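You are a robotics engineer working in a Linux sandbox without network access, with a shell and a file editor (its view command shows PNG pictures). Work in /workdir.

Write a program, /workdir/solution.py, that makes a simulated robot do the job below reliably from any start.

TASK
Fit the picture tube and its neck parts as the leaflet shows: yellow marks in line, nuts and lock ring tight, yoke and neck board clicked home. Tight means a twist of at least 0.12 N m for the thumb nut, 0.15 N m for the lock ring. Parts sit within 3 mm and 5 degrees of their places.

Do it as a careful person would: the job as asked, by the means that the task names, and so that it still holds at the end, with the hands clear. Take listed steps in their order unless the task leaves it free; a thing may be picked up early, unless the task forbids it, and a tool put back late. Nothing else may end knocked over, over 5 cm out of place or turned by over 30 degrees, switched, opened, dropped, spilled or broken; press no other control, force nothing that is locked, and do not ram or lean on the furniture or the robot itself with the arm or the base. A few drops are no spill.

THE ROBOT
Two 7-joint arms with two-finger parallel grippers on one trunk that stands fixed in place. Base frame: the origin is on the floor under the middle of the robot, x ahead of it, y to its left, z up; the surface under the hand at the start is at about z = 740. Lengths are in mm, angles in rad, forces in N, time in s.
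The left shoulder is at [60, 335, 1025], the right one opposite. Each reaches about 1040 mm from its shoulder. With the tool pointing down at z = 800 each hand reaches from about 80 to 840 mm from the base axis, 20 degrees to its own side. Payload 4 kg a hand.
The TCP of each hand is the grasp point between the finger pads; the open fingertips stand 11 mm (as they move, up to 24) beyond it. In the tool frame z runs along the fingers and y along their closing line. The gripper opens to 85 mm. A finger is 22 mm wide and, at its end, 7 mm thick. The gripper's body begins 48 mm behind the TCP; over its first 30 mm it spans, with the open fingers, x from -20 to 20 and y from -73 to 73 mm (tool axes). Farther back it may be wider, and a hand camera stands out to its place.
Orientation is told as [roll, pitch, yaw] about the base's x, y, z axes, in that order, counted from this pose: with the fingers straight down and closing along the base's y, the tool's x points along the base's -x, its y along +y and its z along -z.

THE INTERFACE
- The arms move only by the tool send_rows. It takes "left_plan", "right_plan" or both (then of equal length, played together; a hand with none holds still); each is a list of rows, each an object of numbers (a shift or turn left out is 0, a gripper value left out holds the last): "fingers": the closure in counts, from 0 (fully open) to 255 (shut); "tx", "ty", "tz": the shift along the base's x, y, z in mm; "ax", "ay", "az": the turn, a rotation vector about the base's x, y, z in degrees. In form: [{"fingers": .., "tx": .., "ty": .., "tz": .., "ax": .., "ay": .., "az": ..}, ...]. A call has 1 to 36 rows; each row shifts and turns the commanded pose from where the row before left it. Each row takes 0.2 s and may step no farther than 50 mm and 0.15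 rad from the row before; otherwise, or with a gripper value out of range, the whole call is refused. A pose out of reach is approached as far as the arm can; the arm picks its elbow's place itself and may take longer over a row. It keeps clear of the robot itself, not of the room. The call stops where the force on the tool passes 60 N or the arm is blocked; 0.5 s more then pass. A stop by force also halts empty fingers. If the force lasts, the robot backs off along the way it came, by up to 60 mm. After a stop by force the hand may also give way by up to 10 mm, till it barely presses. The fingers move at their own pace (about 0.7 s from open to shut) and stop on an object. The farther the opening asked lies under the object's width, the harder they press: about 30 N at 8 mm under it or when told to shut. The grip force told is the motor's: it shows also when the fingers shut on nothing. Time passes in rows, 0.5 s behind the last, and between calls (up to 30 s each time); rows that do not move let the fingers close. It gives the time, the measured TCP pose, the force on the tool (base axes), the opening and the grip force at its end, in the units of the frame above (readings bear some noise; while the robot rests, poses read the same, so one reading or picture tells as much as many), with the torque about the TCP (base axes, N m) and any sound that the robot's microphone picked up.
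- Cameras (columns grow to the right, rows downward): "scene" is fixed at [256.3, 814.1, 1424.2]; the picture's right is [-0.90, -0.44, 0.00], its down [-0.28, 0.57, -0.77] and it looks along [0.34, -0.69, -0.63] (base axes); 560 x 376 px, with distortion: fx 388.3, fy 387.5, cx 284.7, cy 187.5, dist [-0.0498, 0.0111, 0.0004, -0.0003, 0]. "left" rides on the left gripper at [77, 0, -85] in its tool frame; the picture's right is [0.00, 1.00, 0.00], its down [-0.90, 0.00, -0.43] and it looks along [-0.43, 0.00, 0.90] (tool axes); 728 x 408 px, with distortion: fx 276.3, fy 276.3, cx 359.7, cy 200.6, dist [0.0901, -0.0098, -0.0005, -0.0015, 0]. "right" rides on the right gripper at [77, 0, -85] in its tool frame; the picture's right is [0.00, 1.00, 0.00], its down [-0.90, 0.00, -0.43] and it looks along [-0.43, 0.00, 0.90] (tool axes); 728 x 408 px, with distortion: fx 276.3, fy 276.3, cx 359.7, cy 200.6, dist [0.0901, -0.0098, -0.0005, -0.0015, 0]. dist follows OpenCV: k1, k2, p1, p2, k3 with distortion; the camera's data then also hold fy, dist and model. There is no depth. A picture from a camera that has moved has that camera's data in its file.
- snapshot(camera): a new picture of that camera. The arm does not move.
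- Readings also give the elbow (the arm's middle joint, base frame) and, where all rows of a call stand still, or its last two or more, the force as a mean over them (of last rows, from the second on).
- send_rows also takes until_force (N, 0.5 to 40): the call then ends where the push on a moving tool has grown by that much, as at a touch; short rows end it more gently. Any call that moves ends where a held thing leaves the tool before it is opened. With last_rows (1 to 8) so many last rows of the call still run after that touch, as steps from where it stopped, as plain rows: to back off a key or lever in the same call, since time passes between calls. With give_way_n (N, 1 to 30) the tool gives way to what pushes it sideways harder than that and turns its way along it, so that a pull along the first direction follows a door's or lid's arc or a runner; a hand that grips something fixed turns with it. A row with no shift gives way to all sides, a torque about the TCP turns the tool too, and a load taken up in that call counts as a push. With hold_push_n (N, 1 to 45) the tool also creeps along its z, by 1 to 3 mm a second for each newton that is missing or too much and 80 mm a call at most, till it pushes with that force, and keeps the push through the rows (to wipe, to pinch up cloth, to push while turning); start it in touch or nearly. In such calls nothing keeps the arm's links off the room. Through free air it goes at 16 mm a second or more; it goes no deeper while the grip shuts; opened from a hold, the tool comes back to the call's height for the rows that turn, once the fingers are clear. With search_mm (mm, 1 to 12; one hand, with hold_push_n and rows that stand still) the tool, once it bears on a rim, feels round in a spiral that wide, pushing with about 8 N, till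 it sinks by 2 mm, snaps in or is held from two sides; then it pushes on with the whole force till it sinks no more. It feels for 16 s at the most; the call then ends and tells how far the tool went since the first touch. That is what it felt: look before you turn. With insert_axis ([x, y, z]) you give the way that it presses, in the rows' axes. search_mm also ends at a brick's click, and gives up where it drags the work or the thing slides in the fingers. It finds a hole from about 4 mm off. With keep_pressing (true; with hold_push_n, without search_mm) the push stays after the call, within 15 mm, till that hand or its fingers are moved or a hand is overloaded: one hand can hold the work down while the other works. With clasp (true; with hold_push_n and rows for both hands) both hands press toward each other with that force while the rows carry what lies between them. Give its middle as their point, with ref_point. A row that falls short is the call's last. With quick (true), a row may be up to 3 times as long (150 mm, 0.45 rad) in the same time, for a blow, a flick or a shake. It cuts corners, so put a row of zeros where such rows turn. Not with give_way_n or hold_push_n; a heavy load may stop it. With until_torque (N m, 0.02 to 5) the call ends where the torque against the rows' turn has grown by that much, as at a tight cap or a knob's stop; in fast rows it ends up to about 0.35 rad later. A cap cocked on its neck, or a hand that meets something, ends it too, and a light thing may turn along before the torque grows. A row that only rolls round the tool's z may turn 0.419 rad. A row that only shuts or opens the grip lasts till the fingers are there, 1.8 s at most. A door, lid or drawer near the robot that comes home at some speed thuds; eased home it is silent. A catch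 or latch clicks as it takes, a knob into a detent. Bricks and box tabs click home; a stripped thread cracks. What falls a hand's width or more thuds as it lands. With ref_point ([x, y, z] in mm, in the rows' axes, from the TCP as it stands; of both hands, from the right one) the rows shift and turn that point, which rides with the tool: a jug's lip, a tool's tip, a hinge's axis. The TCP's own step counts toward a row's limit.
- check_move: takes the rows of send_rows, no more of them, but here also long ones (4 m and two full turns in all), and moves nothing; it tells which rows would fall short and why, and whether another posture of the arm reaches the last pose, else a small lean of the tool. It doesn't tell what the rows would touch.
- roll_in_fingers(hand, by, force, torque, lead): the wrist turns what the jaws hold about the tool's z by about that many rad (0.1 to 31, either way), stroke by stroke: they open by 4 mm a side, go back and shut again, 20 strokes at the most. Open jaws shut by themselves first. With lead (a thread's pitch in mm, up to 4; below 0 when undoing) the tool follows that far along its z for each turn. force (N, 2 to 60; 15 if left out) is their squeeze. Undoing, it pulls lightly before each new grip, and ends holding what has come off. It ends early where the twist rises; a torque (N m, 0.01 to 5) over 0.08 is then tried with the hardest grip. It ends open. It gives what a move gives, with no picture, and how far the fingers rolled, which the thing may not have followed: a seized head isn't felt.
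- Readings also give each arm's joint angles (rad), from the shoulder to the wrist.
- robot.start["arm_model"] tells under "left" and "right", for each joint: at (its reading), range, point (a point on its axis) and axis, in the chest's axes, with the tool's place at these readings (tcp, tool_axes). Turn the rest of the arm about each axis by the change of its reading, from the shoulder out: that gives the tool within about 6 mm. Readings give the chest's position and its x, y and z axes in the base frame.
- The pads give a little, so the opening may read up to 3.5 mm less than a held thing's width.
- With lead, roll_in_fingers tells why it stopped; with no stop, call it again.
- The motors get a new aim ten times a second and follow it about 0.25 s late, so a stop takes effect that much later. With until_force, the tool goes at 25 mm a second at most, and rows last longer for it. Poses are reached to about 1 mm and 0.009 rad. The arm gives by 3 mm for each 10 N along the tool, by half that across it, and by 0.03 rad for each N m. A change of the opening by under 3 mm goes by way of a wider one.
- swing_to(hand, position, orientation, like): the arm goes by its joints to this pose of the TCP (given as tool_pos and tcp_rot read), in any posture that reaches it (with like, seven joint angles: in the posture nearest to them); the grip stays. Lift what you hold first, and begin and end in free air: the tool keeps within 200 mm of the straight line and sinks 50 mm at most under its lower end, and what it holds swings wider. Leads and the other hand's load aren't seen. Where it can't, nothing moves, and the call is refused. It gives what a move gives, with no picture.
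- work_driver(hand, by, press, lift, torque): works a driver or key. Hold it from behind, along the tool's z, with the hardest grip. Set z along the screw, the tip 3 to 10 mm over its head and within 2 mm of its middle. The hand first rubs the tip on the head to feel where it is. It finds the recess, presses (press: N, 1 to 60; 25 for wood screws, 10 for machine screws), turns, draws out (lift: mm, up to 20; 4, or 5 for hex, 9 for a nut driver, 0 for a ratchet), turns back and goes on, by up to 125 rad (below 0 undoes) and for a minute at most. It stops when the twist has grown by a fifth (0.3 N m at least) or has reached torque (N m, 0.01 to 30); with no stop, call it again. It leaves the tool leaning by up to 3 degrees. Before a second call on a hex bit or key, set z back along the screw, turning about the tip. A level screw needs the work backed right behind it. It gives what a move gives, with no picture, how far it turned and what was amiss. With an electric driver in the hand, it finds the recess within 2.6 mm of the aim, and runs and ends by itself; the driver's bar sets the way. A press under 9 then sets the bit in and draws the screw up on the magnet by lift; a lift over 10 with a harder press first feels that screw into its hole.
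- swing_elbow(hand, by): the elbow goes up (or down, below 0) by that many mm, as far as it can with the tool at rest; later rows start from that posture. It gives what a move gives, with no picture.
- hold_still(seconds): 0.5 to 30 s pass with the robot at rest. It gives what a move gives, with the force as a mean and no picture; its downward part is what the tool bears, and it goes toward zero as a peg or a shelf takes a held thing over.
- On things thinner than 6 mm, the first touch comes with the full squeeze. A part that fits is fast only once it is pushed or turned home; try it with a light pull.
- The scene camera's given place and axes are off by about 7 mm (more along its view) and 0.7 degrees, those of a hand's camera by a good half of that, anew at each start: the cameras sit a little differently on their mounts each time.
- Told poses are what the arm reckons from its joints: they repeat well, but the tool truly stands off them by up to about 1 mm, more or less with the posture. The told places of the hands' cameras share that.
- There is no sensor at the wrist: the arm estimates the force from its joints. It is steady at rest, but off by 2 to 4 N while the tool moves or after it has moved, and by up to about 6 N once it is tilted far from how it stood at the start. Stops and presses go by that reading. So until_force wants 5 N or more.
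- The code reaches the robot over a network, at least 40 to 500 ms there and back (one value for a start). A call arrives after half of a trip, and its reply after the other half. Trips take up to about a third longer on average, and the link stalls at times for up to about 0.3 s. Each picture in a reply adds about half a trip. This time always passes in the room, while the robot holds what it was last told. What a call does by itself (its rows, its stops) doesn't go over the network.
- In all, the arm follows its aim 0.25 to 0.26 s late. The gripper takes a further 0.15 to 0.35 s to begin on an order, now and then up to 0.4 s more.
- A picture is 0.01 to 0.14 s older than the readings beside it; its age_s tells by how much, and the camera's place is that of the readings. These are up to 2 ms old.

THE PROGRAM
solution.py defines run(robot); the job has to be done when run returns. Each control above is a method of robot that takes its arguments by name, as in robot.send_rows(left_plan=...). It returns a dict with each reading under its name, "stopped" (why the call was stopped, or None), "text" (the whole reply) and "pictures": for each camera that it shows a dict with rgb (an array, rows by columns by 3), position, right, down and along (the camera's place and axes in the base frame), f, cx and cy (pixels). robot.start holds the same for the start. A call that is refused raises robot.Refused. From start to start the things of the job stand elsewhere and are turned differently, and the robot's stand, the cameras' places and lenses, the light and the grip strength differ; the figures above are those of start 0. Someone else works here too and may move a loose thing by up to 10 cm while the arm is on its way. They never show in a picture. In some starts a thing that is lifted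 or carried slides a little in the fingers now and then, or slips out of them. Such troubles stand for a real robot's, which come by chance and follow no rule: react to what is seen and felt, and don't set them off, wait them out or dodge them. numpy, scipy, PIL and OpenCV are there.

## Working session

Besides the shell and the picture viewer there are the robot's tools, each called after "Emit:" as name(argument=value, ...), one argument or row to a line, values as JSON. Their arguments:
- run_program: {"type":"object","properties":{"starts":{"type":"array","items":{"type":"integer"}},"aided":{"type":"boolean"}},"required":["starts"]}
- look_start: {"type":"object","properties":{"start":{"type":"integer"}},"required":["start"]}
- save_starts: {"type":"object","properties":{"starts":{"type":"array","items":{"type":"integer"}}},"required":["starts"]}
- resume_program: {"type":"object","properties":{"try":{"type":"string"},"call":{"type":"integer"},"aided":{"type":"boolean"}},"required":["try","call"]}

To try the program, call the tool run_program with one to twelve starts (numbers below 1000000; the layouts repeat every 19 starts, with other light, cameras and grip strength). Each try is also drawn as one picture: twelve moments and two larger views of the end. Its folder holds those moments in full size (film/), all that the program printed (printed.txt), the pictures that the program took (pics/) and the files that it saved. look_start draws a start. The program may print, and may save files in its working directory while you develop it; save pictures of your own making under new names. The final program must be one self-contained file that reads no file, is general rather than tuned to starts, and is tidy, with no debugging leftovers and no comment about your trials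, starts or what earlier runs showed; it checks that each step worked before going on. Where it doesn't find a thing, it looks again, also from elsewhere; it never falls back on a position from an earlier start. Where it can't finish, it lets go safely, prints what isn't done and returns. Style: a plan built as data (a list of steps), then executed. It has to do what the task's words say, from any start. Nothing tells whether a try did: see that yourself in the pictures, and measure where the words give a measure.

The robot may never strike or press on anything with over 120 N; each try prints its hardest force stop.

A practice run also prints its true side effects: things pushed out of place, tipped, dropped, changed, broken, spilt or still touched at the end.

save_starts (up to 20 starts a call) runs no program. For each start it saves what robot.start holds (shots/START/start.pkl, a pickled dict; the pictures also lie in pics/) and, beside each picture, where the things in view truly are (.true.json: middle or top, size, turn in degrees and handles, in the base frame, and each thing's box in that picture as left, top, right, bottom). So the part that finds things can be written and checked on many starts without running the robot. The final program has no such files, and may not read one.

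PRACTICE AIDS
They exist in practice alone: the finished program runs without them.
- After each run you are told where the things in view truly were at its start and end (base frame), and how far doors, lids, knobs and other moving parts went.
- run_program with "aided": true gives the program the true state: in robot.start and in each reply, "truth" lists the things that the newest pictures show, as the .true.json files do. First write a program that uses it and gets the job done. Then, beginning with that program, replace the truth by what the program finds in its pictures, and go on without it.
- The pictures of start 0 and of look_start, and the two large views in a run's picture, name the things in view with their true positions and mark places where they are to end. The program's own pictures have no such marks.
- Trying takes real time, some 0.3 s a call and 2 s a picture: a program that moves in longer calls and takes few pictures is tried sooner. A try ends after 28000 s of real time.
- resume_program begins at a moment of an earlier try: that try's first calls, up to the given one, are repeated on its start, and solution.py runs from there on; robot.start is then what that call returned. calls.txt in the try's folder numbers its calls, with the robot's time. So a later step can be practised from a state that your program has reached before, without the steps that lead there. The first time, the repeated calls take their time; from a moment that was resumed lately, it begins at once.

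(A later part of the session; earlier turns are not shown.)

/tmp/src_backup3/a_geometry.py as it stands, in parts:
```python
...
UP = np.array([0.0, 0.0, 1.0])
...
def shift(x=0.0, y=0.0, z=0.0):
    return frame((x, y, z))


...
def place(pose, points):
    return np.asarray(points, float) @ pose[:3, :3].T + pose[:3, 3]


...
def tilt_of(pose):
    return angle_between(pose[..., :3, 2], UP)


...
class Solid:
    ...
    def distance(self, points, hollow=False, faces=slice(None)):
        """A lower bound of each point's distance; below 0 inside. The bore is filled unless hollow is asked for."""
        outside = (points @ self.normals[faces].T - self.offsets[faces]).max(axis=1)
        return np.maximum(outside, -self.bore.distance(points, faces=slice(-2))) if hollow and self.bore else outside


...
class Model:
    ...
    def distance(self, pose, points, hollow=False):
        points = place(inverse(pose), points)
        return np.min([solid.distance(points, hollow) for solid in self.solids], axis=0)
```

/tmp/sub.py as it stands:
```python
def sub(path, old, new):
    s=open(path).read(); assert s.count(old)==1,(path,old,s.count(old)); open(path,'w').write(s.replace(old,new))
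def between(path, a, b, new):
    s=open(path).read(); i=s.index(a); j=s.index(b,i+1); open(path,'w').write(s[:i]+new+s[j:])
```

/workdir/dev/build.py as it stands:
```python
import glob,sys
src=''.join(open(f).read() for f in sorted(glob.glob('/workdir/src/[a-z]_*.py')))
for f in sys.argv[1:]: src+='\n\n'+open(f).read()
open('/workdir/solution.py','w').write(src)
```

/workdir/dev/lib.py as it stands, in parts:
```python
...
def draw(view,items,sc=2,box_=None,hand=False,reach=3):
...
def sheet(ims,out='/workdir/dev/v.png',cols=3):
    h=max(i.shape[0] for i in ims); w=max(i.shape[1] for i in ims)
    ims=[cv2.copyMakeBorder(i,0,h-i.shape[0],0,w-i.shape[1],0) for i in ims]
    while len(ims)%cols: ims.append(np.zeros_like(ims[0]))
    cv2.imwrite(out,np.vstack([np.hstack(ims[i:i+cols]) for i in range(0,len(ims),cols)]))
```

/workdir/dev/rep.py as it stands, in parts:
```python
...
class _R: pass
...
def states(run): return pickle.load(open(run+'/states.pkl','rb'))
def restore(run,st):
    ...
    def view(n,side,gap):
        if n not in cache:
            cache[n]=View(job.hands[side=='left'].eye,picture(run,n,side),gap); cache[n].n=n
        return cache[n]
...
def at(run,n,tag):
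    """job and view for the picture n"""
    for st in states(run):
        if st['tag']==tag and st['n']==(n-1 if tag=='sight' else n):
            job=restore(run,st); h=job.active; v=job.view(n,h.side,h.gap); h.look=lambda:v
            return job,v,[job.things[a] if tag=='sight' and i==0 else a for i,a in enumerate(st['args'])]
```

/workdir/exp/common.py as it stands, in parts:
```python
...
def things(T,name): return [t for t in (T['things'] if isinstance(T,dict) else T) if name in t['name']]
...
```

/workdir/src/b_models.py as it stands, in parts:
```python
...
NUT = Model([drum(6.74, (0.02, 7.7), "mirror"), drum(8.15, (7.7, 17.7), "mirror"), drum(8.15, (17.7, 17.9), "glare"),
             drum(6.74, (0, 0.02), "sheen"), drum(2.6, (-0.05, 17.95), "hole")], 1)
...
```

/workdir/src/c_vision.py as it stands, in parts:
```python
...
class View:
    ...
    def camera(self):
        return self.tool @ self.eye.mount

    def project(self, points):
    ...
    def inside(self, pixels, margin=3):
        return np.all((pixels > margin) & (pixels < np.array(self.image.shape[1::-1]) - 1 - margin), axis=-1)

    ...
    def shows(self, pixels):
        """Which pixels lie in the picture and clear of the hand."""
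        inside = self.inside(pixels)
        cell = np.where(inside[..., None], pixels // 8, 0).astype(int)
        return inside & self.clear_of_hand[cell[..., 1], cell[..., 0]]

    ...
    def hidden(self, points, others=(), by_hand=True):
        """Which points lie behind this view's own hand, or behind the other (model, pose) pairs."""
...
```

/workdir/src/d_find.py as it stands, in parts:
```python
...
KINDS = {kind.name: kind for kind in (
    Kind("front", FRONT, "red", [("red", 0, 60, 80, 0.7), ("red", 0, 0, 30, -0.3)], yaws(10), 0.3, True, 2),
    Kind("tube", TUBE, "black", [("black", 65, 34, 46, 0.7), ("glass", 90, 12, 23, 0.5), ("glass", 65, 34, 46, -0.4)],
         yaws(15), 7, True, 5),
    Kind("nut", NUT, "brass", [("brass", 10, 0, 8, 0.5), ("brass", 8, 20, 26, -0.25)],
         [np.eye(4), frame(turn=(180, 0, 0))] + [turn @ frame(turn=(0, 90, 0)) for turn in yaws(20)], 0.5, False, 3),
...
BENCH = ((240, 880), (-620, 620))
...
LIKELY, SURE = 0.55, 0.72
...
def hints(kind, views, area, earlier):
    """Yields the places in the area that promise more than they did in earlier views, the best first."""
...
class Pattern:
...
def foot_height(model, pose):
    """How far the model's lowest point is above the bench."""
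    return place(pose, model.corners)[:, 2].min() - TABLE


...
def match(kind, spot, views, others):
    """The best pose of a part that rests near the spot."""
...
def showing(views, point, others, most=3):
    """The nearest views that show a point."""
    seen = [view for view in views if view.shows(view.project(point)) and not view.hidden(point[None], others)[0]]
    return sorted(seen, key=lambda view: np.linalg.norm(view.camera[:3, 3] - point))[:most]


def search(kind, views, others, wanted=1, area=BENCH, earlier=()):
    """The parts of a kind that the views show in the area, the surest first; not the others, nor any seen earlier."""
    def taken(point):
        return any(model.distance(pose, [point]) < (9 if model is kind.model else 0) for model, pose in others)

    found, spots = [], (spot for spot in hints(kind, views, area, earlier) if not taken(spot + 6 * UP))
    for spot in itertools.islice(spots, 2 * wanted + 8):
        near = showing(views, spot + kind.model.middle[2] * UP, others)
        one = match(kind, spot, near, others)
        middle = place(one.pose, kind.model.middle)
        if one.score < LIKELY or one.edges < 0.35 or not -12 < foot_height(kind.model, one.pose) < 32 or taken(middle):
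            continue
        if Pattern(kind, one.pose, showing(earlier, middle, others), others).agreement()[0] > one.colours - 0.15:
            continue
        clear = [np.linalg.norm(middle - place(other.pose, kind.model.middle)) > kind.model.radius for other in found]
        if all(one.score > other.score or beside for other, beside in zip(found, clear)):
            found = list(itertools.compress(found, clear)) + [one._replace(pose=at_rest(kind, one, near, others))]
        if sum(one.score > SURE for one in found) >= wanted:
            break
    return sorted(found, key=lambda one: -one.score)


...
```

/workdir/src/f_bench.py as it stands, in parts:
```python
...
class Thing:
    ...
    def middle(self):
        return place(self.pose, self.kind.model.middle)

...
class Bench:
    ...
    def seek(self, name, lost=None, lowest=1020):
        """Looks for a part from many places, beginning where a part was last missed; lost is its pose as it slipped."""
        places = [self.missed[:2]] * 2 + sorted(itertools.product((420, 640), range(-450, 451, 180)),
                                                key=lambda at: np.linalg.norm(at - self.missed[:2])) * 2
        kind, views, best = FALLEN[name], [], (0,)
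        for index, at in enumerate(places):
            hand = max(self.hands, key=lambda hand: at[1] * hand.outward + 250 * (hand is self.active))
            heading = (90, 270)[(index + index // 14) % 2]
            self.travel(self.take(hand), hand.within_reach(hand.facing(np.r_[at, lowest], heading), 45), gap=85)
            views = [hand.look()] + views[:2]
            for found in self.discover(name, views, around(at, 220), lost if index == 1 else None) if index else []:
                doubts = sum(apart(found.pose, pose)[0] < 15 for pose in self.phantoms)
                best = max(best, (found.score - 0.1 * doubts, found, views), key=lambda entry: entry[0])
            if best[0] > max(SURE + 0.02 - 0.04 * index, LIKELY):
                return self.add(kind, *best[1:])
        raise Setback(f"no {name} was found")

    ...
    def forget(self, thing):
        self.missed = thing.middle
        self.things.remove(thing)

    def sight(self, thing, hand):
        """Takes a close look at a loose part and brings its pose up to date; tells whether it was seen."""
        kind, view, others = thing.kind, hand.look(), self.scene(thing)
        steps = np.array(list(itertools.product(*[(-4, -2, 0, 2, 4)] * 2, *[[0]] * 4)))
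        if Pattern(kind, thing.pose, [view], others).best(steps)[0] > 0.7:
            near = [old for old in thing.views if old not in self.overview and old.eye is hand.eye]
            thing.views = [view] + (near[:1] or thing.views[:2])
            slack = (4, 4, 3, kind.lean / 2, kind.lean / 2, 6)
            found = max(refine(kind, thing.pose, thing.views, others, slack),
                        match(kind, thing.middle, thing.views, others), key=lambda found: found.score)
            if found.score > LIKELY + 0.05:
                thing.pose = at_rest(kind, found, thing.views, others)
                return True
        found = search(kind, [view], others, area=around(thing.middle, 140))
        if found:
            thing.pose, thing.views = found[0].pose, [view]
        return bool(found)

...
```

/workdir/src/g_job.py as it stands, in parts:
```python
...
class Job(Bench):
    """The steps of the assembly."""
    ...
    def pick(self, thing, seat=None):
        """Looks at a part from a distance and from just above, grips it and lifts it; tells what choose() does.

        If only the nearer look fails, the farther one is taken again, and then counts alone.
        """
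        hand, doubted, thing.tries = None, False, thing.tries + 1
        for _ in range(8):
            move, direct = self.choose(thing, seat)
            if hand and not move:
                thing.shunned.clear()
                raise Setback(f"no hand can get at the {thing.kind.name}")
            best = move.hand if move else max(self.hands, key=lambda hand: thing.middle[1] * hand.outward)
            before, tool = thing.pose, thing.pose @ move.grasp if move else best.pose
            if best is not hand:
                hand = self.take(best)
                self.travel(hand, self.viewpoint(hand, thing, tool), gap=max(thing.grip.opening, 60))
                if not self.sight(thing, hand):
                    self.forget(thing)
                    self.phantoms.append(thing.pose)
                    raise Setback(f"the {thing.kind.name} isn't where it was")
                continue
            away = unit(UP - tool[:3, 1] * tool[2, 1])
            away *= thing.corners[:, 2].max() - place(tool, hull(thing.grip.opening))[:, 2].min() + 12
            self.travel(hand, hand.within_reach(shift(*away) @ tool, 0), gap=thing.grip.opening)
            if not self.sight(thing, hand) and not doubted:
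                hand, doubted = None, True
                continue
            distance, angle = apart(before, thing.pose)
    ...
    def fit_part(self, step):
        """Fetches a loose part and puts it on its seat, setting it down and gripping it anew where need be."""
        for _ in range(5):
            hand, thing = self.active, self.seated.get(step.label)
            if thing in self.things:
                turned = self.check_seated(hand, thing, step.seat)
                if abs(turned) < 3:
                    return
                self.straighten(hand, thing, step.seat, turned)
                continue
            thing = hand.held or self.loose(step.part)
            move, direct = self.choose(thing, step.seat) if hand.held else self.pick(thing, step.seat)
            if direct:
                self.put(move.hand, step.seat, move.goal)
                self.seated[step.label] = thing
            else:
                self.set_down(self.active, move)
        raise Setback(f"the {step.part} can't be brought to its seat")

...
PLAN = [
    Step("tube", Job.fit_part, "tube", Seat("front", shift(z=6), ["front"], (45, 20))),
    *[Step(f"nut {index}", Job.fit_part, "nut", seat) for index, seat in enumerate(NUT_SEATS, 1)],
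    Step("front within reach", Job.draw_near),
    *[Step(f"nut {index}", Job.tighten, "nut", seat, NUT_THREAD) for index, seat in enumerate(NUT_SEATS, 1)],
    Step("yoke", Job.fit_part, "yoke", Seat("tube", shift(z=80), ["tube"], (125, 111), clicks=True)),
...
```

```bash
cd /workdir && grep -v '^   #' runs/028_start83/log.txt | grep -v 'check_work\|check_held' | cut -c1-170 | sed 's/(np.float64.*//' | sed -n '1,22p;/STEP nut 3/,$p' | head -70; echo; grep -v '^   #' runs/028_start76/log.txt | grep -E 'check_seated.*ring|straighten|SETBACK' | sed 's/ [0-9.]*(c[0-9. e]*)//g' | cut -c1-170
```

```text
   seek
   survey 
      front [495.9   4.7 759.5] y99.4 t0.0 | err [ 0.9  0.7 -0.5] dy-1 truetilt 0 foot 740.0
      tube [596.1 374.9 843.1] y83.6 t10.9 | err [ 0.1 -0.1  0.1] dy-0 truetilt 11 foot 734.0
      yoke [ 684.7 -157.8  780.9] y-171.1 t9.0 | err [-0.3 -0.8 -0.1] dy-0 truetilt 9 foot 738.0
      neck board [ 427.5 -412.6  753.9] y80.6 t0.0 | err [-0.5  0.4 -0.1] dy1 truetilt 0 foot 740.0
      white ring [ 380.  -204.8  758.7] y92.1 t0.0 | err [-0.   1.2  0.7] dy0 truetilt 0 foot 756.0
      white ring [ 440.2 -303.6  757.9] y-88.8 t0.0 | err [ 0.2  0.4 -0.1] dy-1 truetilt 0 foot 756.0
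      purple ring [ 440.8 -204.9  759.4] y79.7 t0.0 | err [-0.2  1.1  1.4] dy-0 truetilt 0 foot 756.0
      purple ring [ 499.6 -303.6  757.3] y-100.2 t0.0 | err [ 0.6  0.4 -0.7] dy-0 truetilt 0 foot 756.0
      green ring [ 498.6 -205.7  757.2] y104.3 t0.0 | err [-0.4  0.3 -0.8] dy0 truetilt 0 foot 756.0
      green ring [ 381.4 -303.1  759.4] y-75.4 t0.0 | err [0.4 0.9 1.4] dy1 truetilt 0 foot 756.0
      lock ring [ 562.8 -377.   745.9] y-0.0 t0.0 | err [-0.2  1.  -0.1] dy-0 truetilt 0 foot 740.0
      nut [446.1 442.3 749. ] y-0.0 t0.0 | err [ 0.1 -0.7  0. ] dy0 truetilt 0 foot 740.0
      nut [486.7 256.7 757.4] y-0.0 t0.0 | err [-0.3 -1.3  0.4] dy-0 truetilt 0 foot 748.0
      nut [664.2 196.5 756.3] y-0.0 t0.0 | err [-0.8 -1.5 -0.7] dy-0 truetilt 0 foot 748.0
      nut [ 443.  -402.9  750.5] y-19.1 t90.0 | err [  79.  -401.9    1.5] dy0 truetilt 0 foot 740.0
      [(array([155.1, 153.9, 146.1], dtype=float32), array([ 0.7, -2.9,  0.8]), array([-0.1,  0.2, -0.1])), (array([114.5, 117.4, 114.4], dtype=float32), array([0.3, 0.8,
STEP tube fit_part #36 t81
   choose left direct=True lean 0 heading 162>228 strain 0.00 0.00 cpu0.3
   sight @39 tube [595.7 374.7 843.1] y83.5 t10.8 | err [-0.3 -0.3  0.1] dy-0 truetilt 11 foot 734.0 moved [0.3 0.1] 0.80(c0.83 e0.91) 0.46(c0.67 e0.37) 0.62(c0.83 e0.49)
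   choose left direct=True lean 0 heading 162>228 strain 0.00 0.00 cpu0.2
STEP nut 3 fit_part #95 t184
   choose None cpu2.0
   sight @98 nut [ 438.9 -402.1  748.2] y-78.1 t90.0 | err [-137.1 -313.1  -33.8] dy-0 truetilt 0 foot 773.0 moved [ 7.4 58.9] 0.51(c0.81 e0.26) 0.78(c0.94 e0.67) 0.51(c0
   choose None cpu1.9
   choose left direct=True lean 0 heading 225>218 strain 0.28 0.00 cpu0.2
   sight @101 nut [445.8 442.4 749. ] y0.0 t0.0 | err [-0.2 -0.6  0. ] dy0 truetilt 0 foot 740.0 moved [0.3 0. ] 0.93(c0.95 e0.97) 0.93(c0.95 e0.97) 0.80(c0.90 e0.78) 0.6
   choose left direct=True lean 0 heading 134>128 strain 0.28 0.00 cpu0.2
   sight @103 nut [445.7 442.5 749. ] y-0.0 t0.0 | err [-0.3 -0.5  0. ] dy0 truetilt 0 foot 740.0 moved [0.1 0. ] 0.95(c0.97 e0.96) 0.96(c0.97 e0.97) 0.72(c0.87 e0.66) 0.
   grasp
   put
   check_seated @118 nut [548.8  68.7 781.3] y-50.5 t0.1 | err [-0.2 -0.3 -0.7] dy-0 truetilt 0 foot 773.0 0.90(c0.97 e0.85) off [0.4 0.8] turned 0.0 cpu0.2
STEP nut 4 fit_part #118 t227
   choose None cpu2.1
   sight @121 nut [ 443.4 -408.   749.2] y120.6 t180.0 | err [-132.6 -319.   -32.8] dy0 truetilt 0 foot 773.0 moved [ 18.8 113.4] 0.63(c0.95 e0.33) 0.42(c0.66 e0.27) 0.67
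   choose None cpu2.4
   choose None cpu2.3
   sight @123 nut [ 442.4 -409.8  749. ] y16.5 t180.0 | err [-133.6 -320.8  -33. ] dy0 truetilt 0 foot 773.0 moved [2.1 0. ] 0.71(c0.90 e0.59) 0.00(c0.00 e0.13) 0.70(c0.8
   choose None cpu2.4
   choose None cpu2.3
   sight @125 nut [ 440.9 -419.4  749. ] y59.0 t180.0 | err [-135.1 -330.4  -33. ] dy0 truetilt 0 foot 773.0 moved [9.7 0. ] 0.58(c0.82 e0.43) 0.53(c0.79 e0.33) 0.63(c0.8
   choose None cpu2.2
   find_work
   choose None cpu2.2
   sight @133 nut [ 438.  -431.   748.5] y19.7 t90.0 | err [-138.  -342.   -33.5] dy0 truetilt 0 foot 773.0 moved [20.8 91.7] 0.56(c0.86 e0.31) 0.00(c0.00 e0.00) 0.39(c0.
   choose None cpu2.1
   choose None cpu2.0
   sight NOTSEEN @135 nut [ 438.  -431.   748.5] y19.7 t90.0 | err [-138.  -342.   -33.5] dy0 truetilt 0 foot 773.0 moved [0. 0.] 0.42(c0.72 e0.15) 0.47(c0.75 e0.27) 0.52
   seek
   choose None cpu4.8
   sight @149 nut [575.4 -10.5 756.4] y-170.4 t73.1 | err [ -0.6  78.5 -25.6] dy0 truetilt 0 foot 773.0 moved [58.9 75. ] 0.51(c0.71 e0.42) 0.87(c0.91 e0.91) 0.00(c0.00 e
   choose None cpu3.0
   find_work
   choose None cpu3.1
   sight @157 nut [573.4   2.3 767.4] y-171.4 t79.3 | err [ 24.4 -66.7 -14.6] dy0 truetilt 0 foot 773.0 moved [17.5  6.3] 0.00(c0.00 e0.00) 0.38(c0.63 e0.23) 0.50(c0.79 e
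   choose right direct=False lean 90 heading 158>143 strain 0.26 0.42 cpu5.2
   sight NOTSEEN @159 nut [573.4   2.3 767.4] y-171.4 t79.3 | err [ 24.4 -66.7 -14.6] dy0 truetilt 0 foot 773.0 moved [0. 0.] 0.00(c0.00 e0.00) 0.00(c0.00 e0.50) 0.00(c0.
   choose right direct=False lean 90 heading 158>143 strain 0.26 0.42 cpu5.2
   sight @161 nut [ 691.6 -136.9  760.4] y-160.3 t150.4 | err [115.6 -47.9 -21.6] dy-0 truetilt 0 foot 773.0 moved [179.5  71.9] 0.63(c0.80 e0.59) 0.80(c0.96 e0.67) 0.53(
   choose None cpu2.3
   choose None cpu2.3
   sight @163 nut [ 692.7 -139.3  757.9] y-145.8 t152.5 | err [116.7 -50.3 -24.1] dy-0 truetilt 0 foot 773.0 moved [ 2.8 14.7] 0.76(c0.97 e0.57) 0.71(c0.99 e0.45) 0.65(c0
   choose None cpu2.2
   choose None cpu2.2
   sight @165 nut [ 683.9 -137.9  756.4] y128.1 t18.8 | err [107.9 -48.9 -25.6] dy0 truetilt 0 foot 773.0 moved [ 21.1 146.7] 0.71(c0.91 e0.57) 0.00(c0.00 e0.00) 0.78(c0.
   choose None cpu4.6
   find_work
   choose None cpu4.4
   sight @173 nut [ 681.9 -139.2  752.9] y136.8 t21.5 | err [105.9 -50.2 -29.1] dy0 truetilt 0 foot 773.0 moved [3.8 9.1] 0.00(c0.00 e0.00) 0.85(c0.94 e0.81) 0.78(c0.80 e

   check_seated @311 purple ring [588.8  44.7 864.4] y168.6 t0.1 | err [-0.2 -0.3  0.4] dy-0 truetilt 0 foot 862.0 off [ 0.6 12. ] turned 0.7 cpu1.3
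   check_seated @332 purple ring [589.9  40.6 868.2] y-131.4 t0.0 | err [-1.1 -0.4  0.2] dy-0 truetilt 0 foot 866.0 off [0.8 8.7] turned -2.4 cpu1.3
   check_seated @351 white ring [595.3  41.5 871.8] y-71.4 t0.1 | err [-0.7  0.5 -0.2] dy-3 truetilt 0 foot 870.0 off [ 0.6 11.1] turned 2.9 cpu1.4
   check_seated @371 white ring [597.4  42.9 876.4] y-11.4 t0.1 | err [-1.6 -1.1  0.4] dy1 truetilt 0 foot 874.0 off [0.8 8.6] turned 0.1 cpu1.6
   check_seated @388 green ring [595.8  46.9 880.2] y48.6 t0.0 | err [-1.2 -2.1  0.2] dy1 truetilt 0 foot 878.0 off [ 0.8 11.1] turned -0.4 cpu1.6
   put SETBACK the green ring slipped from the fingers @397  (np.float64(0.8892045454545454), 352)
   check_seated @422 green ring [591.7  48.1 884.1] y108.7 t0.0 | err [-1.3 -0.9  0.1] dy-0 truetilt 180 foot 882.0 off [ 0.4 13.1] turned -0.1 cpu1.5
   check_seated @443 lock ring [593.   44.  895.2] y13.6 t0.0 | err [-1.  -1.   0.2] dy-0 truetilt 0 foot 889.0 off [0.8 2. ] turned -0.0 cpu1.4
   check_seated @445 lock ring [592.9  43.8 894.8] y13.6 t0.1 | err [-1.1 -1.2 -0.2] dy-0 truetilt 0 foot 889.0 off [1. 2.] turned -0.0 cpu1.3
   check_seated @462 lock ring [593.2  44.  892.2] y13.6 t0.1 | err [-0.8 -1.   0.2] dy-0 truetilt 0 foot 886.0 off [0.8 0.5] turned 0.0 cpu1.3
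```

View /workdir/runs/028_start83/film.png

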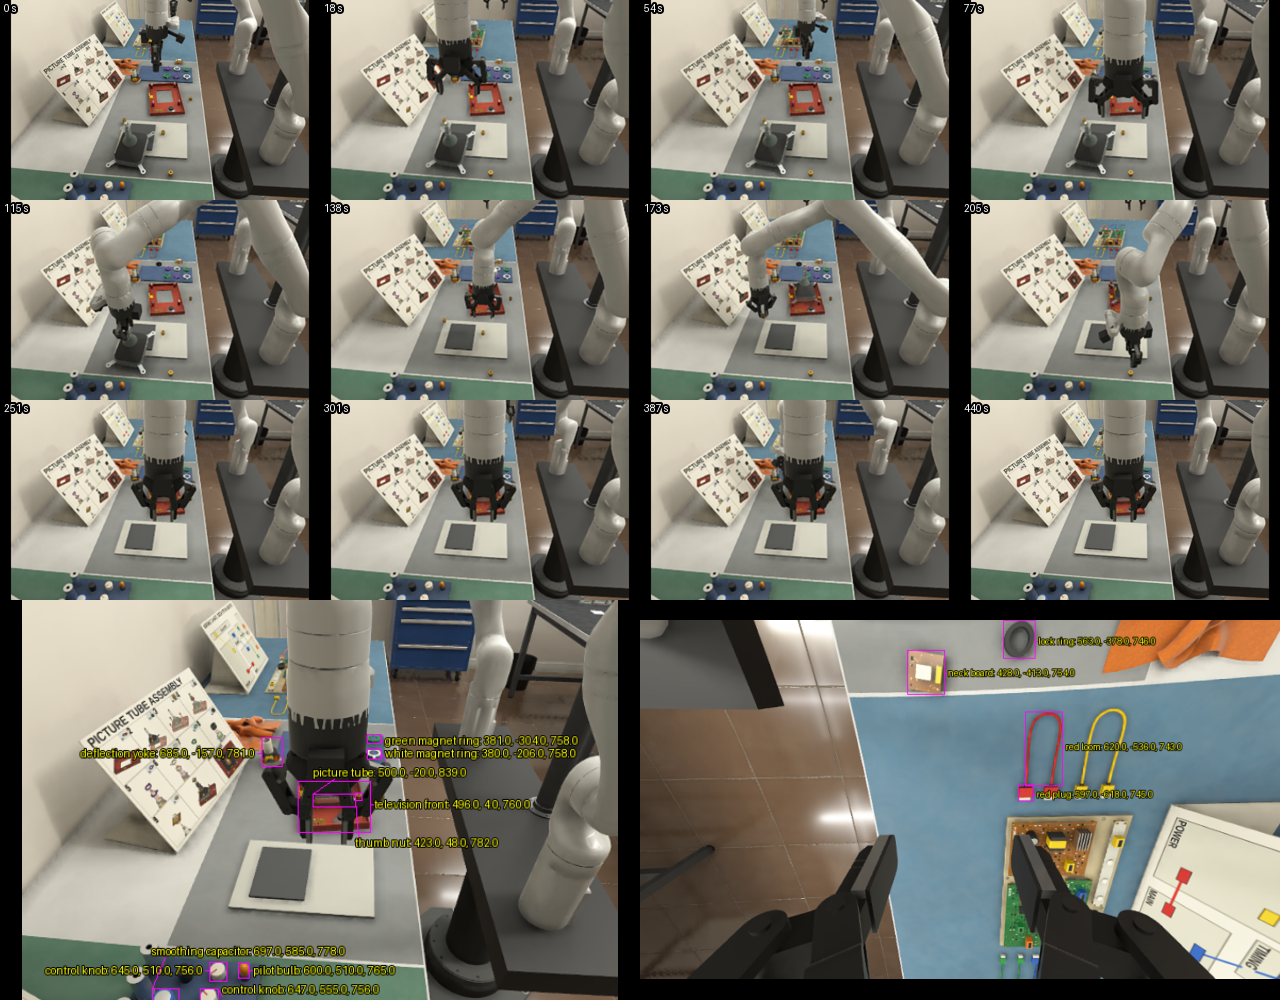

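```bash
cd /workdir && cat > /tmp/a.py <<'E'
exec(open('/workdir/dev/rep.py').read())
run='runs/028_start83'
st=states(run)[0]; job=restore(run,st)
p=np.array([364,-1,749.]); ims=[]
others=[(t.kind.model,t.pose) for t in job.things if t.kind.name!='nut']
for v in job.overview:
    q=v.project(p); print(v.n,q,v.shows(q),v.hidden(p[None],others),v.camera[:3,3])
    if v.inside(q): ims.append(draw(v,[(NUT,shift(364,-1,740))],sc=5,box_=[*np.clip(q-30,0,[668,348]).astype(int),*(np.clip(q-30,0,[668,348])+60).astype(int)]))
k=KINDS['nut']
for i,spot in enumerate(itertools.islice(hints(k,job.overview,BENCH,()),25)):
    near=showing(job.overview,spot+9*UP,others); one=match(k,spot,near,others)
    print(i,spot,min(m.distance(q,[spot+6*UP])[0] for m,q in others).round(1),[v.n for v in near],'%.2f %.2f %.2f'%one[1:],place(one.pose,NUT.middle),tilt_of(one.pose).round())
ims=[cv2.resize(i,(300,300)) for i in ims]
sheet(ims,cols=4)
E
python3 /tmp/a.py
```

```text
6 [ 104.2  -389.77] False [False] [ 541.15 -340.71 1163.36]
8 [ 175.43 -143.25] False [False] [ 540.95 -170.02 1162.95]
10 [220.57  57.28] True [False] [ 541.46   -6.92 1163.26]
13 [ 606.49 -387.48] False [False] [ 538.47  343.44 1162.54]
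15 [ 538.54 -148.47] False [False] [ 539.68  173.55 1162.24]
17 [494.16  53.79] True [False] [ 538.98    9.44 1162.25]
25 [408.04  13.15] True [False] [ 425.17  -27.14 1082.53]
27 [418.26 212.25] True [False] [ 554.61  -44.6  1082.05]
29 [253.15 152.62] True [False] [ 504.99   75.14 1082.54]
32 [304.78  15.86] True [False] [ 423.82   33.07 1083.26]
34 [303.05 218.33] True [False] [ 559.81   51.56 1082.46]
36 [463.64 149.78] True [False] [ 505.05  -73.75 1083.57]
0 [665. 195. 744.] 65.1 [27, 15, 32] 0.87 0.93 0.86 [664.2  196.66 756.43] 1.0
1 [487.5 260.  744. ] 42.1 [32, 15, 25] 0.87 0.92 0.88 [486.84 256.78 757.76] 1.0
2 [447.5 440.  744. ] 67.3 [13, 15, 25] 0.96 0.96 0.99 [446.04 442.27 748.33] 0.0
3 [ 445.  -407.5  744. ] 1.6 [32] 0.81 0.97 0.67 [ 443.   -402.77  750.45] 90.0
4 [367.5   0.  744. ] 45.5 [25, 32, 29] 0.84 0.88 0.89 [362.73  -0.77 747.7 ] 1.0
5 [675.  207.5 744. ] 55.9 [27, 15, 32] 0.87 0.93 0.86 [664.24 196.65 756.45] 1.0
6 [ 737.5 -617.5  744. ] 276.2 [6, 10, 32] 0.42 0.57 0.48 [ 741.37 -621.19  744.16] 89.0
7 [775.  -87.5 744. ] 88.8 [29, 10, 32] 0.48 0.69 0.40 [779.83 -86.15 768.25] 89.0
8 [ 802.5 -100.   744. ] 105.0 [29, 10, 32] 0.57 0.74 0.53 [791.37 -94.47 779.9 ] 180.0
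9 [ 695. -620.  744.] 251.2 [6, 8, 10] 0.45 0.57 0.59 [ 696.8  -619.53  746.72] 87.0
10 [ 442.5 -425.   744. ] 1.6 [] 0.00 0.00 0.00 [ 435.48 -432.02  749.  ] 0.0
11 [825.   67.5 744. ] 112.9 [29, 36, 17] 0.38 0.62 0.22 [809.86  69.37 760.25] 90.0
12 [877.5  60.  744. ] 151.1 [17] 0.30 0.51 0.16 [877.89  61.02 752.39] 179.0
13 [477.5 272.5 744. ] 39.7 [32, 15, 25] 0.84 0.91 0.83 [486.77 256.82 757.35] 0.0
14 [575.  -12.5 744. ] 3.7 [27, 34, 36] 0.34 0.64 0.07 [584.54 -12.43 747.22] 1.0
15 [ 677.5 -137.5  744. ] -0.7 [] 0.00 0.00 0.00 [ 670.48 -144.52  749.  ] 0.0
16 [455. 425. 744.] 58.2 [13, 15, 25] 0.95 0.96 0.98 [446.05 442.36 748.25] 1.0
17 [437.5 452.5 744. ] 73.4 [13, 15, 25] 0.88 0.88 0.99 [446.07 442.43 748.19] 1.0
18 [ 742.5 -502.5  744. ] 198.6 [6, 10] 0.00 0.39 0.00 [ 740.75 -495.48  763.15] 90.0
19 [495. 275. 744.] 39.3 [32, 15, 25] 0.87 0.92 0.89 [486.83 256.86 757.51] 1.0
20 [657.5 210.  744. ] 51.3 [15, 27, 32] 0.86 0.93 0.84 [664.18 196.57 756.45] 1.0
21 [567.5   2.5 744. ] 5.9 [27, 34, 29] 0.43 0.64 0.34 [573.84   3.64 737.77] 90.0
22 [477.5 247.5 744. ] 49.0 [32, 15, 25] 0.86 0.92 0.88 [486.8  256.66 757.84] 0.0
23 [ 690. -565.  744.] 206.6 [6, 8, 10] 0.22 0.35 0.27 [ 688.84 -568.31  749.34] 90.0
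24 [ 692.5 -495.   744. ] 155.1 [6, 8, 10] 0.21 0.36 0.17 [ 696.2  -507.36  747.06] 90.0
```

View /workdir/dev/v.png

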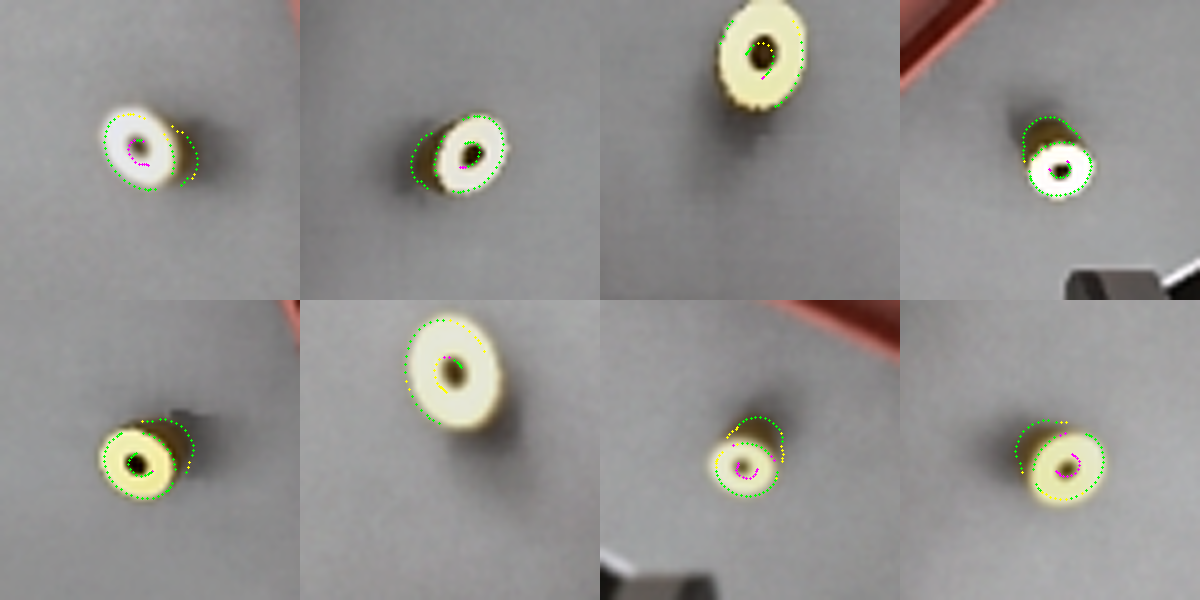

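```bash
cd /workdir && python3 - <<'E'
exec(open('/tmp/sub.py').read())
M,V,F,H,B,J=['src/'+n+'.py' for n in 'b_models c_vision d_find e_hand f_bench g_job'.split()]
sub(F,'''def search(kind, views''','''def clashes(model, pose, others):
    """Whether a part in this pose would reach well into one of the others."""
    points = place(pose, np.r_[[solid.middle for solid in model.solids], model.targets])
    depth = -model.distance(pose, points, hollow=model is not NUT)
    return any((depth - other.distance(at, points, hollow=True))[depth > 0].max() > 4 for other, at in others)


def search(kind, views''')
sub(F,'''        if one.score < LIKELY or one.edges < 0.35 or not -12 < foot_height(kind.model, one.pose) < 32 or taken(middle):
            continue
''','''        if one.score < LIKELY or one.edges < 0.35 or not -12 < foot_height(kind.model, one.pose) < 32:
            continue
        if taken(middle) or clashes(kind.model, one.pose, others):
            continue
''')
sub(F,'if sum(one.score > SURE for one in found) >= wanted:','if sum(one.score > SURE + 0.1 for one in found) >= wanted:')
sub(B,'if found.score > LIKELY + 0.05:','if found.score > LIKELY + 0.05 and not clashes(kind.model, found.pose, others):')
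sub(B,'SURE + 0.02 - 0.04 * index','SURE + 0.02 - 0.025 * index')
sub(B,'''    def sight(self''','''    def doubt(self, thing):
        """Forgets a part that may never have been there; it counts for less when it seems to be seen there again."""
        self.phantoms.append(thing.pose)
        self.forget(thing)

    def sight(self''')
sub(J,'''                thing.shunned.clear()
''','''                self.doubt(thing)
''')
sub(J,'''                    self.forget(thing)
                    self.phantoms.append(thing.pose)
''','''                    self.doubt(thing)
''')
sub(J,'''        for _ in range(5):
            hand, thing = self.active''','''        for round_ in range(5):
            hand, thing = self.active''')
sub(J,'if abs(turned) < 3:','if abs(turned) < 2.2 + 0.5 * round_:')
s=open(J).read().replace('round_','tries'); open(J,'w').write(s)
E
cat > /tmp/a.py <<'E'
exec(open('/workdir/dev/rep.py').read())
def deep(model,pose,others):
    points = place(pose, np.r_[[solid.middle for solid in model.solids], model.targets])
    depth = -model.distance(pose, points, hollow=model is not NUT)
    return max((depth - other.distance(at, points, hollow=True))[depth > 0].max() for other, at in others)
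for run in sorted(glob.glob('runs/02[1-8]_*')):
    try: sts=states(run)
    except Exception: continue
    seen={}
    for st in sts:
        if st['tag']!='sight': continue
        i=st['args'][0]; T=st['things']; name,pose=T[i][:2]
        d=deep(KINDS[name].model,pose,[(KINDS[t[0]].model,t[1]) for j,t in enumerate(T) if j!=i])
        if d>0: seen[st['n']]=(name,place(pose,KINDS[name].model.middle).round().astype(int).tolist(),round(float(d),1))
    if seen: print(run[5:],seen)
E
python3 /tmp/a.py; cat dev/t5.py
```

```text
023_start4 {64: ('nut', [496, -23, 748], 3.2)}
023_start7 {70: ('nut', [524, 73, 750], 3.1), 75: ('nut', [523, 73, 751], 2.3), 478: ('green ring', [506, -22, 867], 0.2), 480: ('green ring', [506, -22, 871], 0.2), 634: ('lock ring', [496, 75, 754], 0.0), 640: ('lock ring', [496, 75, 753], 0.4), 646: ('lock ring', [495, 73, 751], 3.0), 652: ('lock ring', [495, 73, 751], 2.6), 658: ('lock ring', [495, 73, 751], 2.7)}
024_start4 {68: ('nut', [493, -42, 751], 1.7), 70: ('nut', [492, -42, 751], 0.9), 117: ('nut', [456, 132, 783], 4.3), 119: ('nut', [456, 131, 786], 1.5), 121: ('nut', [455, 129, 782], 3.0), 231: ('purple ring', [500, -56, 748], 0.4), 233: ('purple ring', [500, -56, 745], 2.3), 243: ('purple ring', [500, -56, 746], 1.8), 245: ('purple ring', [500, -54, 751], 3.4), 247: ('purple ring', [504, -54, 747], 1.2), 258: ('purple ring', [511, -42, 748], 0.5), 260: ('purple ring', [511, -42, 747], 0.7), 266: ('purple ring', [511, -42, 747], 1.1), 268: ('purple ring', [511, -41, 746], 1.4), 294: ('purple ring', [511, -41, 747], 1.4), 296: ('purple ring', [511, -42, 747], 1.1), 636: ('white ring', [523, 56, 868], 0.3), 748: ('lock ring', [491, -57, 750], 1.9), 750: ('lock ring', [492, -57, 750], 1.5)}
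024_start7 {65: ('nut', [491, 81, 752], 0.3), 67: ('nut', [490, 81, 753], 0.1), 97: ('nut', [565, 6, 753], 0.1), 212: ('purple ring', [475, 94, 759], 0.1), 275: ('white ring', [499, -25, 894], 0.8), 277: ('white ring', [500, -25, 897], 0.7), 288: ('white ring', [500, -24, 872], 2.2), 290: ('white ring', [500, -24, 872], 1.9), 413: ('lock ring', [491, 82, 752], 2.7), 415: ('lock ring', [491, 83, 754], 1.1)}
027_start87 {16: ('white ring', [550, -15, 761], 6.1), 195: ('green ring', [424, -339, 763], 0.0), 197: ('green ring', [424, -340, 762], 0.9), 204: ('green ring', [424, -340, 762], 1.5)}
028_start76 {402: ('green ring', [629, -49, 766], 2.0), 404: ('green ring', [632, -50, 765], 2.4)}
028_start83 {97: ('nut', [443, -403, 751], 5.1), 120: ('nut', [439, -402, 748], 6.9), 122: ('nut', [443, -408, 749], 4.6), 124: ('nut', [442, -410, 749], 5.9), 132: ('nut', [441, -419, 749], 5.9), 134: ('nut', [438, -431, 749], 3.4), 156: ('nut', [575, -11, 756], 4.3), 162: ('nut', [692, -137, 760], 8.8), 164: ('nut', [693, -139, 758], 9.7), 172: ('nut', [684, -138, 756], 10.2)}
exec(open('/workdir/dev/data.py').read())
names=sys.argv[1].split(','); sets=SETS if len(sys.argv)<3 else [SETS[int(i)] for i in sys.argv[2].split(',')]
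TN={'front':'television front','tube':'picture tube','nut':'thumb nut','yoke':'deflection yoke','lock ring':'lock ring','neck board':'neck board',**{c+' ring':c+' magnet ring' for c in RINGS}}
for p in sets:
    eyes,vs,T=loadc(p)
    for n in names:
        k=KINDS[n]; tt=[t for t in T if t['name']==TN[n]]
        oth=[(TUBE,true_pose(t)) for t in T if t['name']=='picture tube' and n not in('tube','front')]
        t0=time.time(); F=search(k,vs,oth,len(tt)); o=[]
        for f in F[:len(tt)+1]:
            m=place(f.pose,k.model.middle); d=[np.linalg.norm(m-t['centre']) for t in tt]; t=tt[np.argmin(d)]
            if min(d)<15: o.append('[%.2f c%.2f e%.2f d%.1f y%.0f t%.0f/%d]'%(f.score,f.colours,f.edges,min(d),wrap(yaw_of(f.pose)-t['yaw'])*k.marked,tilt_of(f.pose),t['tilt']))
            else: o.append('X(%.2f c%.2f e%.2f %d,%d)'%(f.score,f.colours,f.edges,*m[:2]))
        print(SETS.index(p),p[18:25],n,len(tt),' '.join(o),'%.1fs'%(time.time()-t0),flush=True)
```

```bash
cd /workdir && sed -i 's/hollow=model is not NUT/hollow=True/' src/d_find.py && cat > dev/ts.py <<'E'
exec(open('/workdir/dev/rep.py').read())
wanted=[s.part for s in PLAN if s.action is Job.fit_part]
for run in sys.argv[1:]:
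    st=states(run)[0]; job=restore(run,st); old=job.things[1:]; job.things=job.things[:1]; t0=time.process_time(); out=[]
    for name in sorted(set(wanted), key=lambda name: -KINDS[name].model.radius):
        job.spot(name, job.overview, wanted.count(name))
    for t in job.things[1:]:
        d=min([np.linalg.norm(t.middle-o.middle) for o in old if o.kind is t.kind],default=999)
        if d>3: out.append((t.kind.name,t.middle.round(),round(d)))
    print(run[5:],len(old),len(job.things)-1,out,'%.0fs'%(time.process_time()-t0),flush=True)
E
(python3 dev/ts.py runs/028_* runs/025_* > /tmp/o1 &  python3 dev/ts.py runs/022_* runs/021_* runs/020_* > /tmp/o2; wait); cat /tmp/o1 /tmp/o2
```

```text
028_start76 14 14 [] 21s
028_start78 14 14 [] 19s
028_start83 14 14 [('nut', array([363.,  -1., 749.]), 286)] 23s
028_start84 14 14 [] 22s
025_start80 14 14 [] 31s
025_start81 14 14 [] 21s
025_start87 14 14 [] 20s
025_start91 14 14 [] 20s
022_start38 14 14 [] 25s
022_start40 14 14 [] 20s
022_start42 14 14 [] 32s
022_start43 14 14 [] 15s
022_start45 14 14 [] 28s
022_start46 14 14 [('nut', array([ 427., -350.,  749.]), 324)] 27s
021_start30 14 14 [] 19s
021_start32 14 14 [] 27s
021_start35 14 14 [] 15s
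021_start41 14 14 [('nut', array([746.,  32., 749.]), 4)] 29s
020_start39 14 14 [] 13s
020_start63 14 14 [] 14s
```

```bash
cd /workdir && sed -n '/survey/,/STEP/p' runs/022_start46/log.txt | grep -v '^   #' | grep nut | cut -c1-120;  sed -n '/survey/,/STEP/p' runs/021_start41/log.txt | grep -v '^   #' | grep nut | cut -c1-120; python3 dev/build.py dev/hook.py
```

```text
      nut [394.7 414.4 756.2] y0.0 t0.0 | err [ 0.7  0.4 -0.8] dy-0 truetilt 0 foot 748.0
      nut [398.4  99.  749. ] y-0.0 t0.0 | err [0.4 0.  0. ] dy0 truetilt 0 foot 740.0
      nut [349.7 361.5 749. ] y158.8 t90.0 | err [ 1.7 -0.5  0. ] dy-0 truetilt 0 foot 740.0
      nut [354.1 -34.5 749. ] y0.0 t0.0 | err [-0.9 -0.5  0. ] dy0 truetilt 0 foot 740.0
      nut [487.7 -65.6 749.2] y0.0 t0.0 | err [1.7 0.4 0.2] dy-0 truetilt 0 foot 740.0
      nut [503.3  61.7 749. ] y-0.0 t0.0 | err [-0.7  0.7  0. ] dy0 truetilt 0 foot 740.0
      nut [744.2  31.9 751.9] y39.8 t180.0 | err [ 0.2 -0.1  2.9] dy-0 truetilt 0 foot 740.0
      nut [470.5 354.8 748.2] y-176.0 t90.0 | err [ 0.5 -0.2  1.2] dy0 truetilt 90 foot 737.0
```

```bash
cd /workdir && cat > /tmp/a.py <<'E'
exec(open('/workdir/dev/rep.py').read())
run='runs/022_start46'
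st=states(run)[0]; job=restore(run,st); ims=[]
others=[(t.kind.model,t.pose) for t in job.things if t.kind.name!='nut']
k=KINDS['nut']
for f in search(k,job.overview,others,4):
    m=place(f.pose,NUT.middle); vs=showing(job.overview,m,others); print(m,'%.2f %.2f %.2f'%f[1:],tilt_of(f.pose),[v.n for v in vs],min(mm.distance(q,[m])[0] for mm,q in others))
    if m[0]<430 and abs(m[1])>300 and abs(m[1])<380:
        for v in (vs+vs[:1]*2)[:3]:
            q=np.clip(v.project(m)-25,0,[668,348]).astype(int); ims.append(cv2.resize(draw(v,[(NUT,f.pose)],sc=6,box_=[*q,*(q+50)]),(300,300)))
sheet(ims,cols=3)
E
python3 /tmp/a.py
```

```text
[394.74 414.37 756.15] 0.92 0.95 0.94 9.805396116862081e-05 [13, 15, 19] 89.96394788829434
[ 426.92 -349.76  749.08] 0.87 0.94 0.86 90.00000007604618 [] 2.6315110453739177
[398.38  99.03 749.  ] 0.79 0.82 0.92 4.963649367082853e-05 [19, 23, 30] 46.410148067702124
[354.09 -34.46 749.  ] 0.77 0.81 0.90 6.856817688817601e-05 [30, 23, 21] 81.79634556317886
[347.94 362.51 749.  ] 0.70 0.77 0.83 5.1996146870478136e-05 [13, 15] 85.3667910308236
[ 660.47 -628.42  765.62] 0.61 0.87 0.40 179.999995563662 [6, 8] 293.2547094292186
```

View /workdir/dev/v.png

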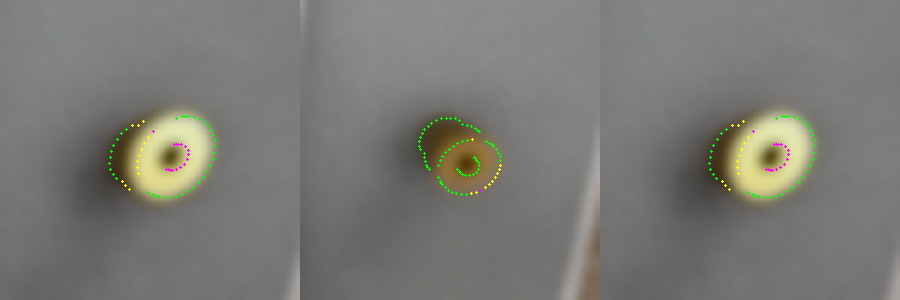

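```bash
cd /workdir && cat > /tmp/a.py <<'E'
exec(open('/workdir/dev/rep.py').read())
def share(model,pose,views,others):
    return max([1-v.hidden(place(pose,model.targets),others).mean() for v in views],default=-1)
job=restore('runs/022_start46',states('runs/022_start46')[0])
others=[(t.kind.model,t.pose) for t in job.things if t.kind.name!='nut']
for f in search(KINDS['nut'],job.overview,others,4)[:3]:
    m=place(f.pose,NUT.middle); print(m,[round(share(NUT,f.pose,[v],others),2) for v in job.overview if v.shows(v.project(m))])
for run in sorted(glob.glob('runs/02[3-8]_*')):
    try: sts=states(run)
    except Exception: continue
    seen={}
    for st in sts:
        if st['tag']!='sight': continue
        i=st['args'][0]; T=st['things']; name,pose=T[i][:2]; model=KINDS[name].model
        oth=[(KINDS[t[0]].model,t[1]) for j,t in enumerate(T) if j!=i]
        if min(m.distance(q,place(pose,model.targets)).min() for m,q in oth)>15: continue
        if run.endswith('027_start87') and st['n']<5: continue
        try: job=restore(run,st)
        except Exception: continue
        d=share(model,pose,job.things[i].views,oth)
        if d<0.8: seen[st['n']]=(name,place(pose,model.middle).round().astype(int).tolist(),round(float(d),2))
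    if seen: print(run[5:],seen)
E
python3 /tmp/a.py
```

```text
[394.74 414.37 756.15] [np.float64(1.0), np.float64(1.0), np.float64(1.0), np.float64(1.0)]
[ 426.92 -349.76  749.08] [np.float64(0.19), np.float64(0.23), np.float64(0.25), np.float64(0.29), np.float64(0.29)]
[398.38  99.03 749.  ] [np.float64(1.0), np.float64(1.0), np.float64(1.0), np.float64(1.0), np.float64(1.0), np.float64(1.0)]
023_start7 {332: ('purple ring', [499, -85, 822], -1.0), 379: ('white ring', [499, -25, 895], -1.0), 478: ('green ring', [506, -22, 867], -1.0), 480: ('green ring', [506, -22, 871], 0.58)}
024_start4 {636: ('white ring', [523, 56, 868], -1.0), 638: ('white ring', [523, 56, 869], 0.68)}
024_start7 {275: ('white ring', [499, -25, 894], -1.0), 277: ('white ring', [500, -25, 897], 0.8), 288: ('white ring', [500, -24, 872], -1.0), 290: ('white ring', [500, -24, 872], 0.68)}
028_start76 {402: ('green ring', [629, -49, 766], -1.0)}
028_start83 {97: ('nut', [443, -403, 751], -1.0), 120: ('nut', [439, -402, 748], 0.16), 122: ('nut', [443, -408, 749], 0.26), 124: ('nut', [442, -410, 749], 0.21), 132: ('nut', [441, -419, 749], 0.19), 134: ('nut', [438, -431, 749], 0.18), 148: ('nut', [578, -60, 761], -1.0), 162: ('nut', [692, -137, 760], 0.47), 164: ('nut', [693, -139, 758], 0.37), 172: ('nut', [684, -138, 756], 0.14)}
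```

```bash
cd /workdir && python3 - <<'E'
exec(open('/tmp/sub.py').read())
M,V,F,H,B,J=['src/'+n+'.py' for n in 'b_models c_vision d_find e_hand f_bench g_job'.split()]
between(F,'def clashes(','def search(','''def credible(model, pose, views, others):
    """Whether a part in this pose would stay out of the others, and show well enough to be told from them."""
    points = place(pose, np.r_[[solid.middle for solid in model.solids], model.targets])
    depth = -model.distance(pose, points, hollow=True)
    clash = any((depth - other.distance(at, points, hollow=True))[depth > 0].max() > 4 for other, at in others)
    return not clash and any(view.hidden(points, others, by_hand=False).mean() < 0.6 for view in views)


''')
sub(F,'or clashes(kind.model, one.pose, others):','or not credible(kind.model, one.pose, near, others):')
sub(B,'and not clashes(kind.model, found.pose, others):','and credible(kind.model, found.pose, thing.views, others):')
E
cat > /tmp/a.py <<'E'
exec(open('/workdir/dev/rep.py').read())
for run,ns in (('028_start76',(403,405)),('024_start4',(69,71,118,120,122,232,246,637,749)),('023_start7',(71,76,479,481,647)),('024_start7',(289,414)),('028_start83',(98,121,125,149,163))):
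    for n in ns:
        job,v,a=at('runs/'+run,n,'sight'); t=a[0]; p=t.middle
        r=job.sight(t,job.active); print(run,n,t.kind.name,p.round(),r,t.middle.round(),flush=True)
E
(python3 /tmp/a.py > /tmp/o1 2>&1 &  python3 dev/ts.py runs/022_start46 runs/028_start83 runs/022_start40 > /tmp/o2; wait); cat /tmp/o1 /tmp/o2
```

```text
028_start76 403 green ring [629. -49. 766.] False [629. -49. 766.]
028_start76 405 green ring [632. -50. 765.] True [632. -49. 767.]
024_start4 69 nut [493. -42. 751.] True [493. -42. 752.]
024_start4 71 nut [492. -42. 751.] True [492. -42. 751.]
024_start4 118 nut [456. 132. 783.] True [456. 131. 785.]
024_start4 120 nut [456. 131. 786.] True [455. 129. 783.]
024_start4 122 nut [455. 129. 782.] True [455. 129. 783.]
024_start4 232 purple ring [500. -56. 748.] True [500. -56. 745.]
024_start4 246 purple ring [500. -54. 751.] True [501. -54. 747.]
024_start4 637 white ring [523.  56. 868.] True [523.  56. 869.]
024_start4 749 lock ring [491. -57. 750.] True [492. -57. 750.]
023_start7 71 nut [524.  73. 750.] True [521.  74. 753.]
023_start7 76 nut [523.  73. 751.] True [523.  74. 753.]
023_start7 479 green ring [506. -22. 867.] True [506. -22. 871.]
023_start7 481 green ring [506. -22. 871.] True [506. -22. 868.]
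023_start7 647 lock ring [495.  73. 751.] True [495.  73. 751.]
024_start7 289 white ring [500. -24. 872.] True [500. -24. 872.]
024_start7 414 lock ring [491.  82. 752.] True [491.  83. 754.]
028_start83 98 nut [ 443. -403.  751.] True [ 421. -392.  760.]
028_start83 121 nut [ 439. -402.  748.] False [ 439. -402.  748.]
028_start83 125 nut [ 442. -410.  749.] False [ 442. -410.  749.]
028_start83 149 nut [578. -60. 761.] False [578. -60. 761.]
028_start83 163 nut [ 692. -137.  760.] False [ 692. -137.  760.]
022_start46 14 14 [] 27s
028_start83 14 14 [('nut', array([363.,  -1., 749.]), 286)] 21s
022_start40 14 14 [] 18s
```

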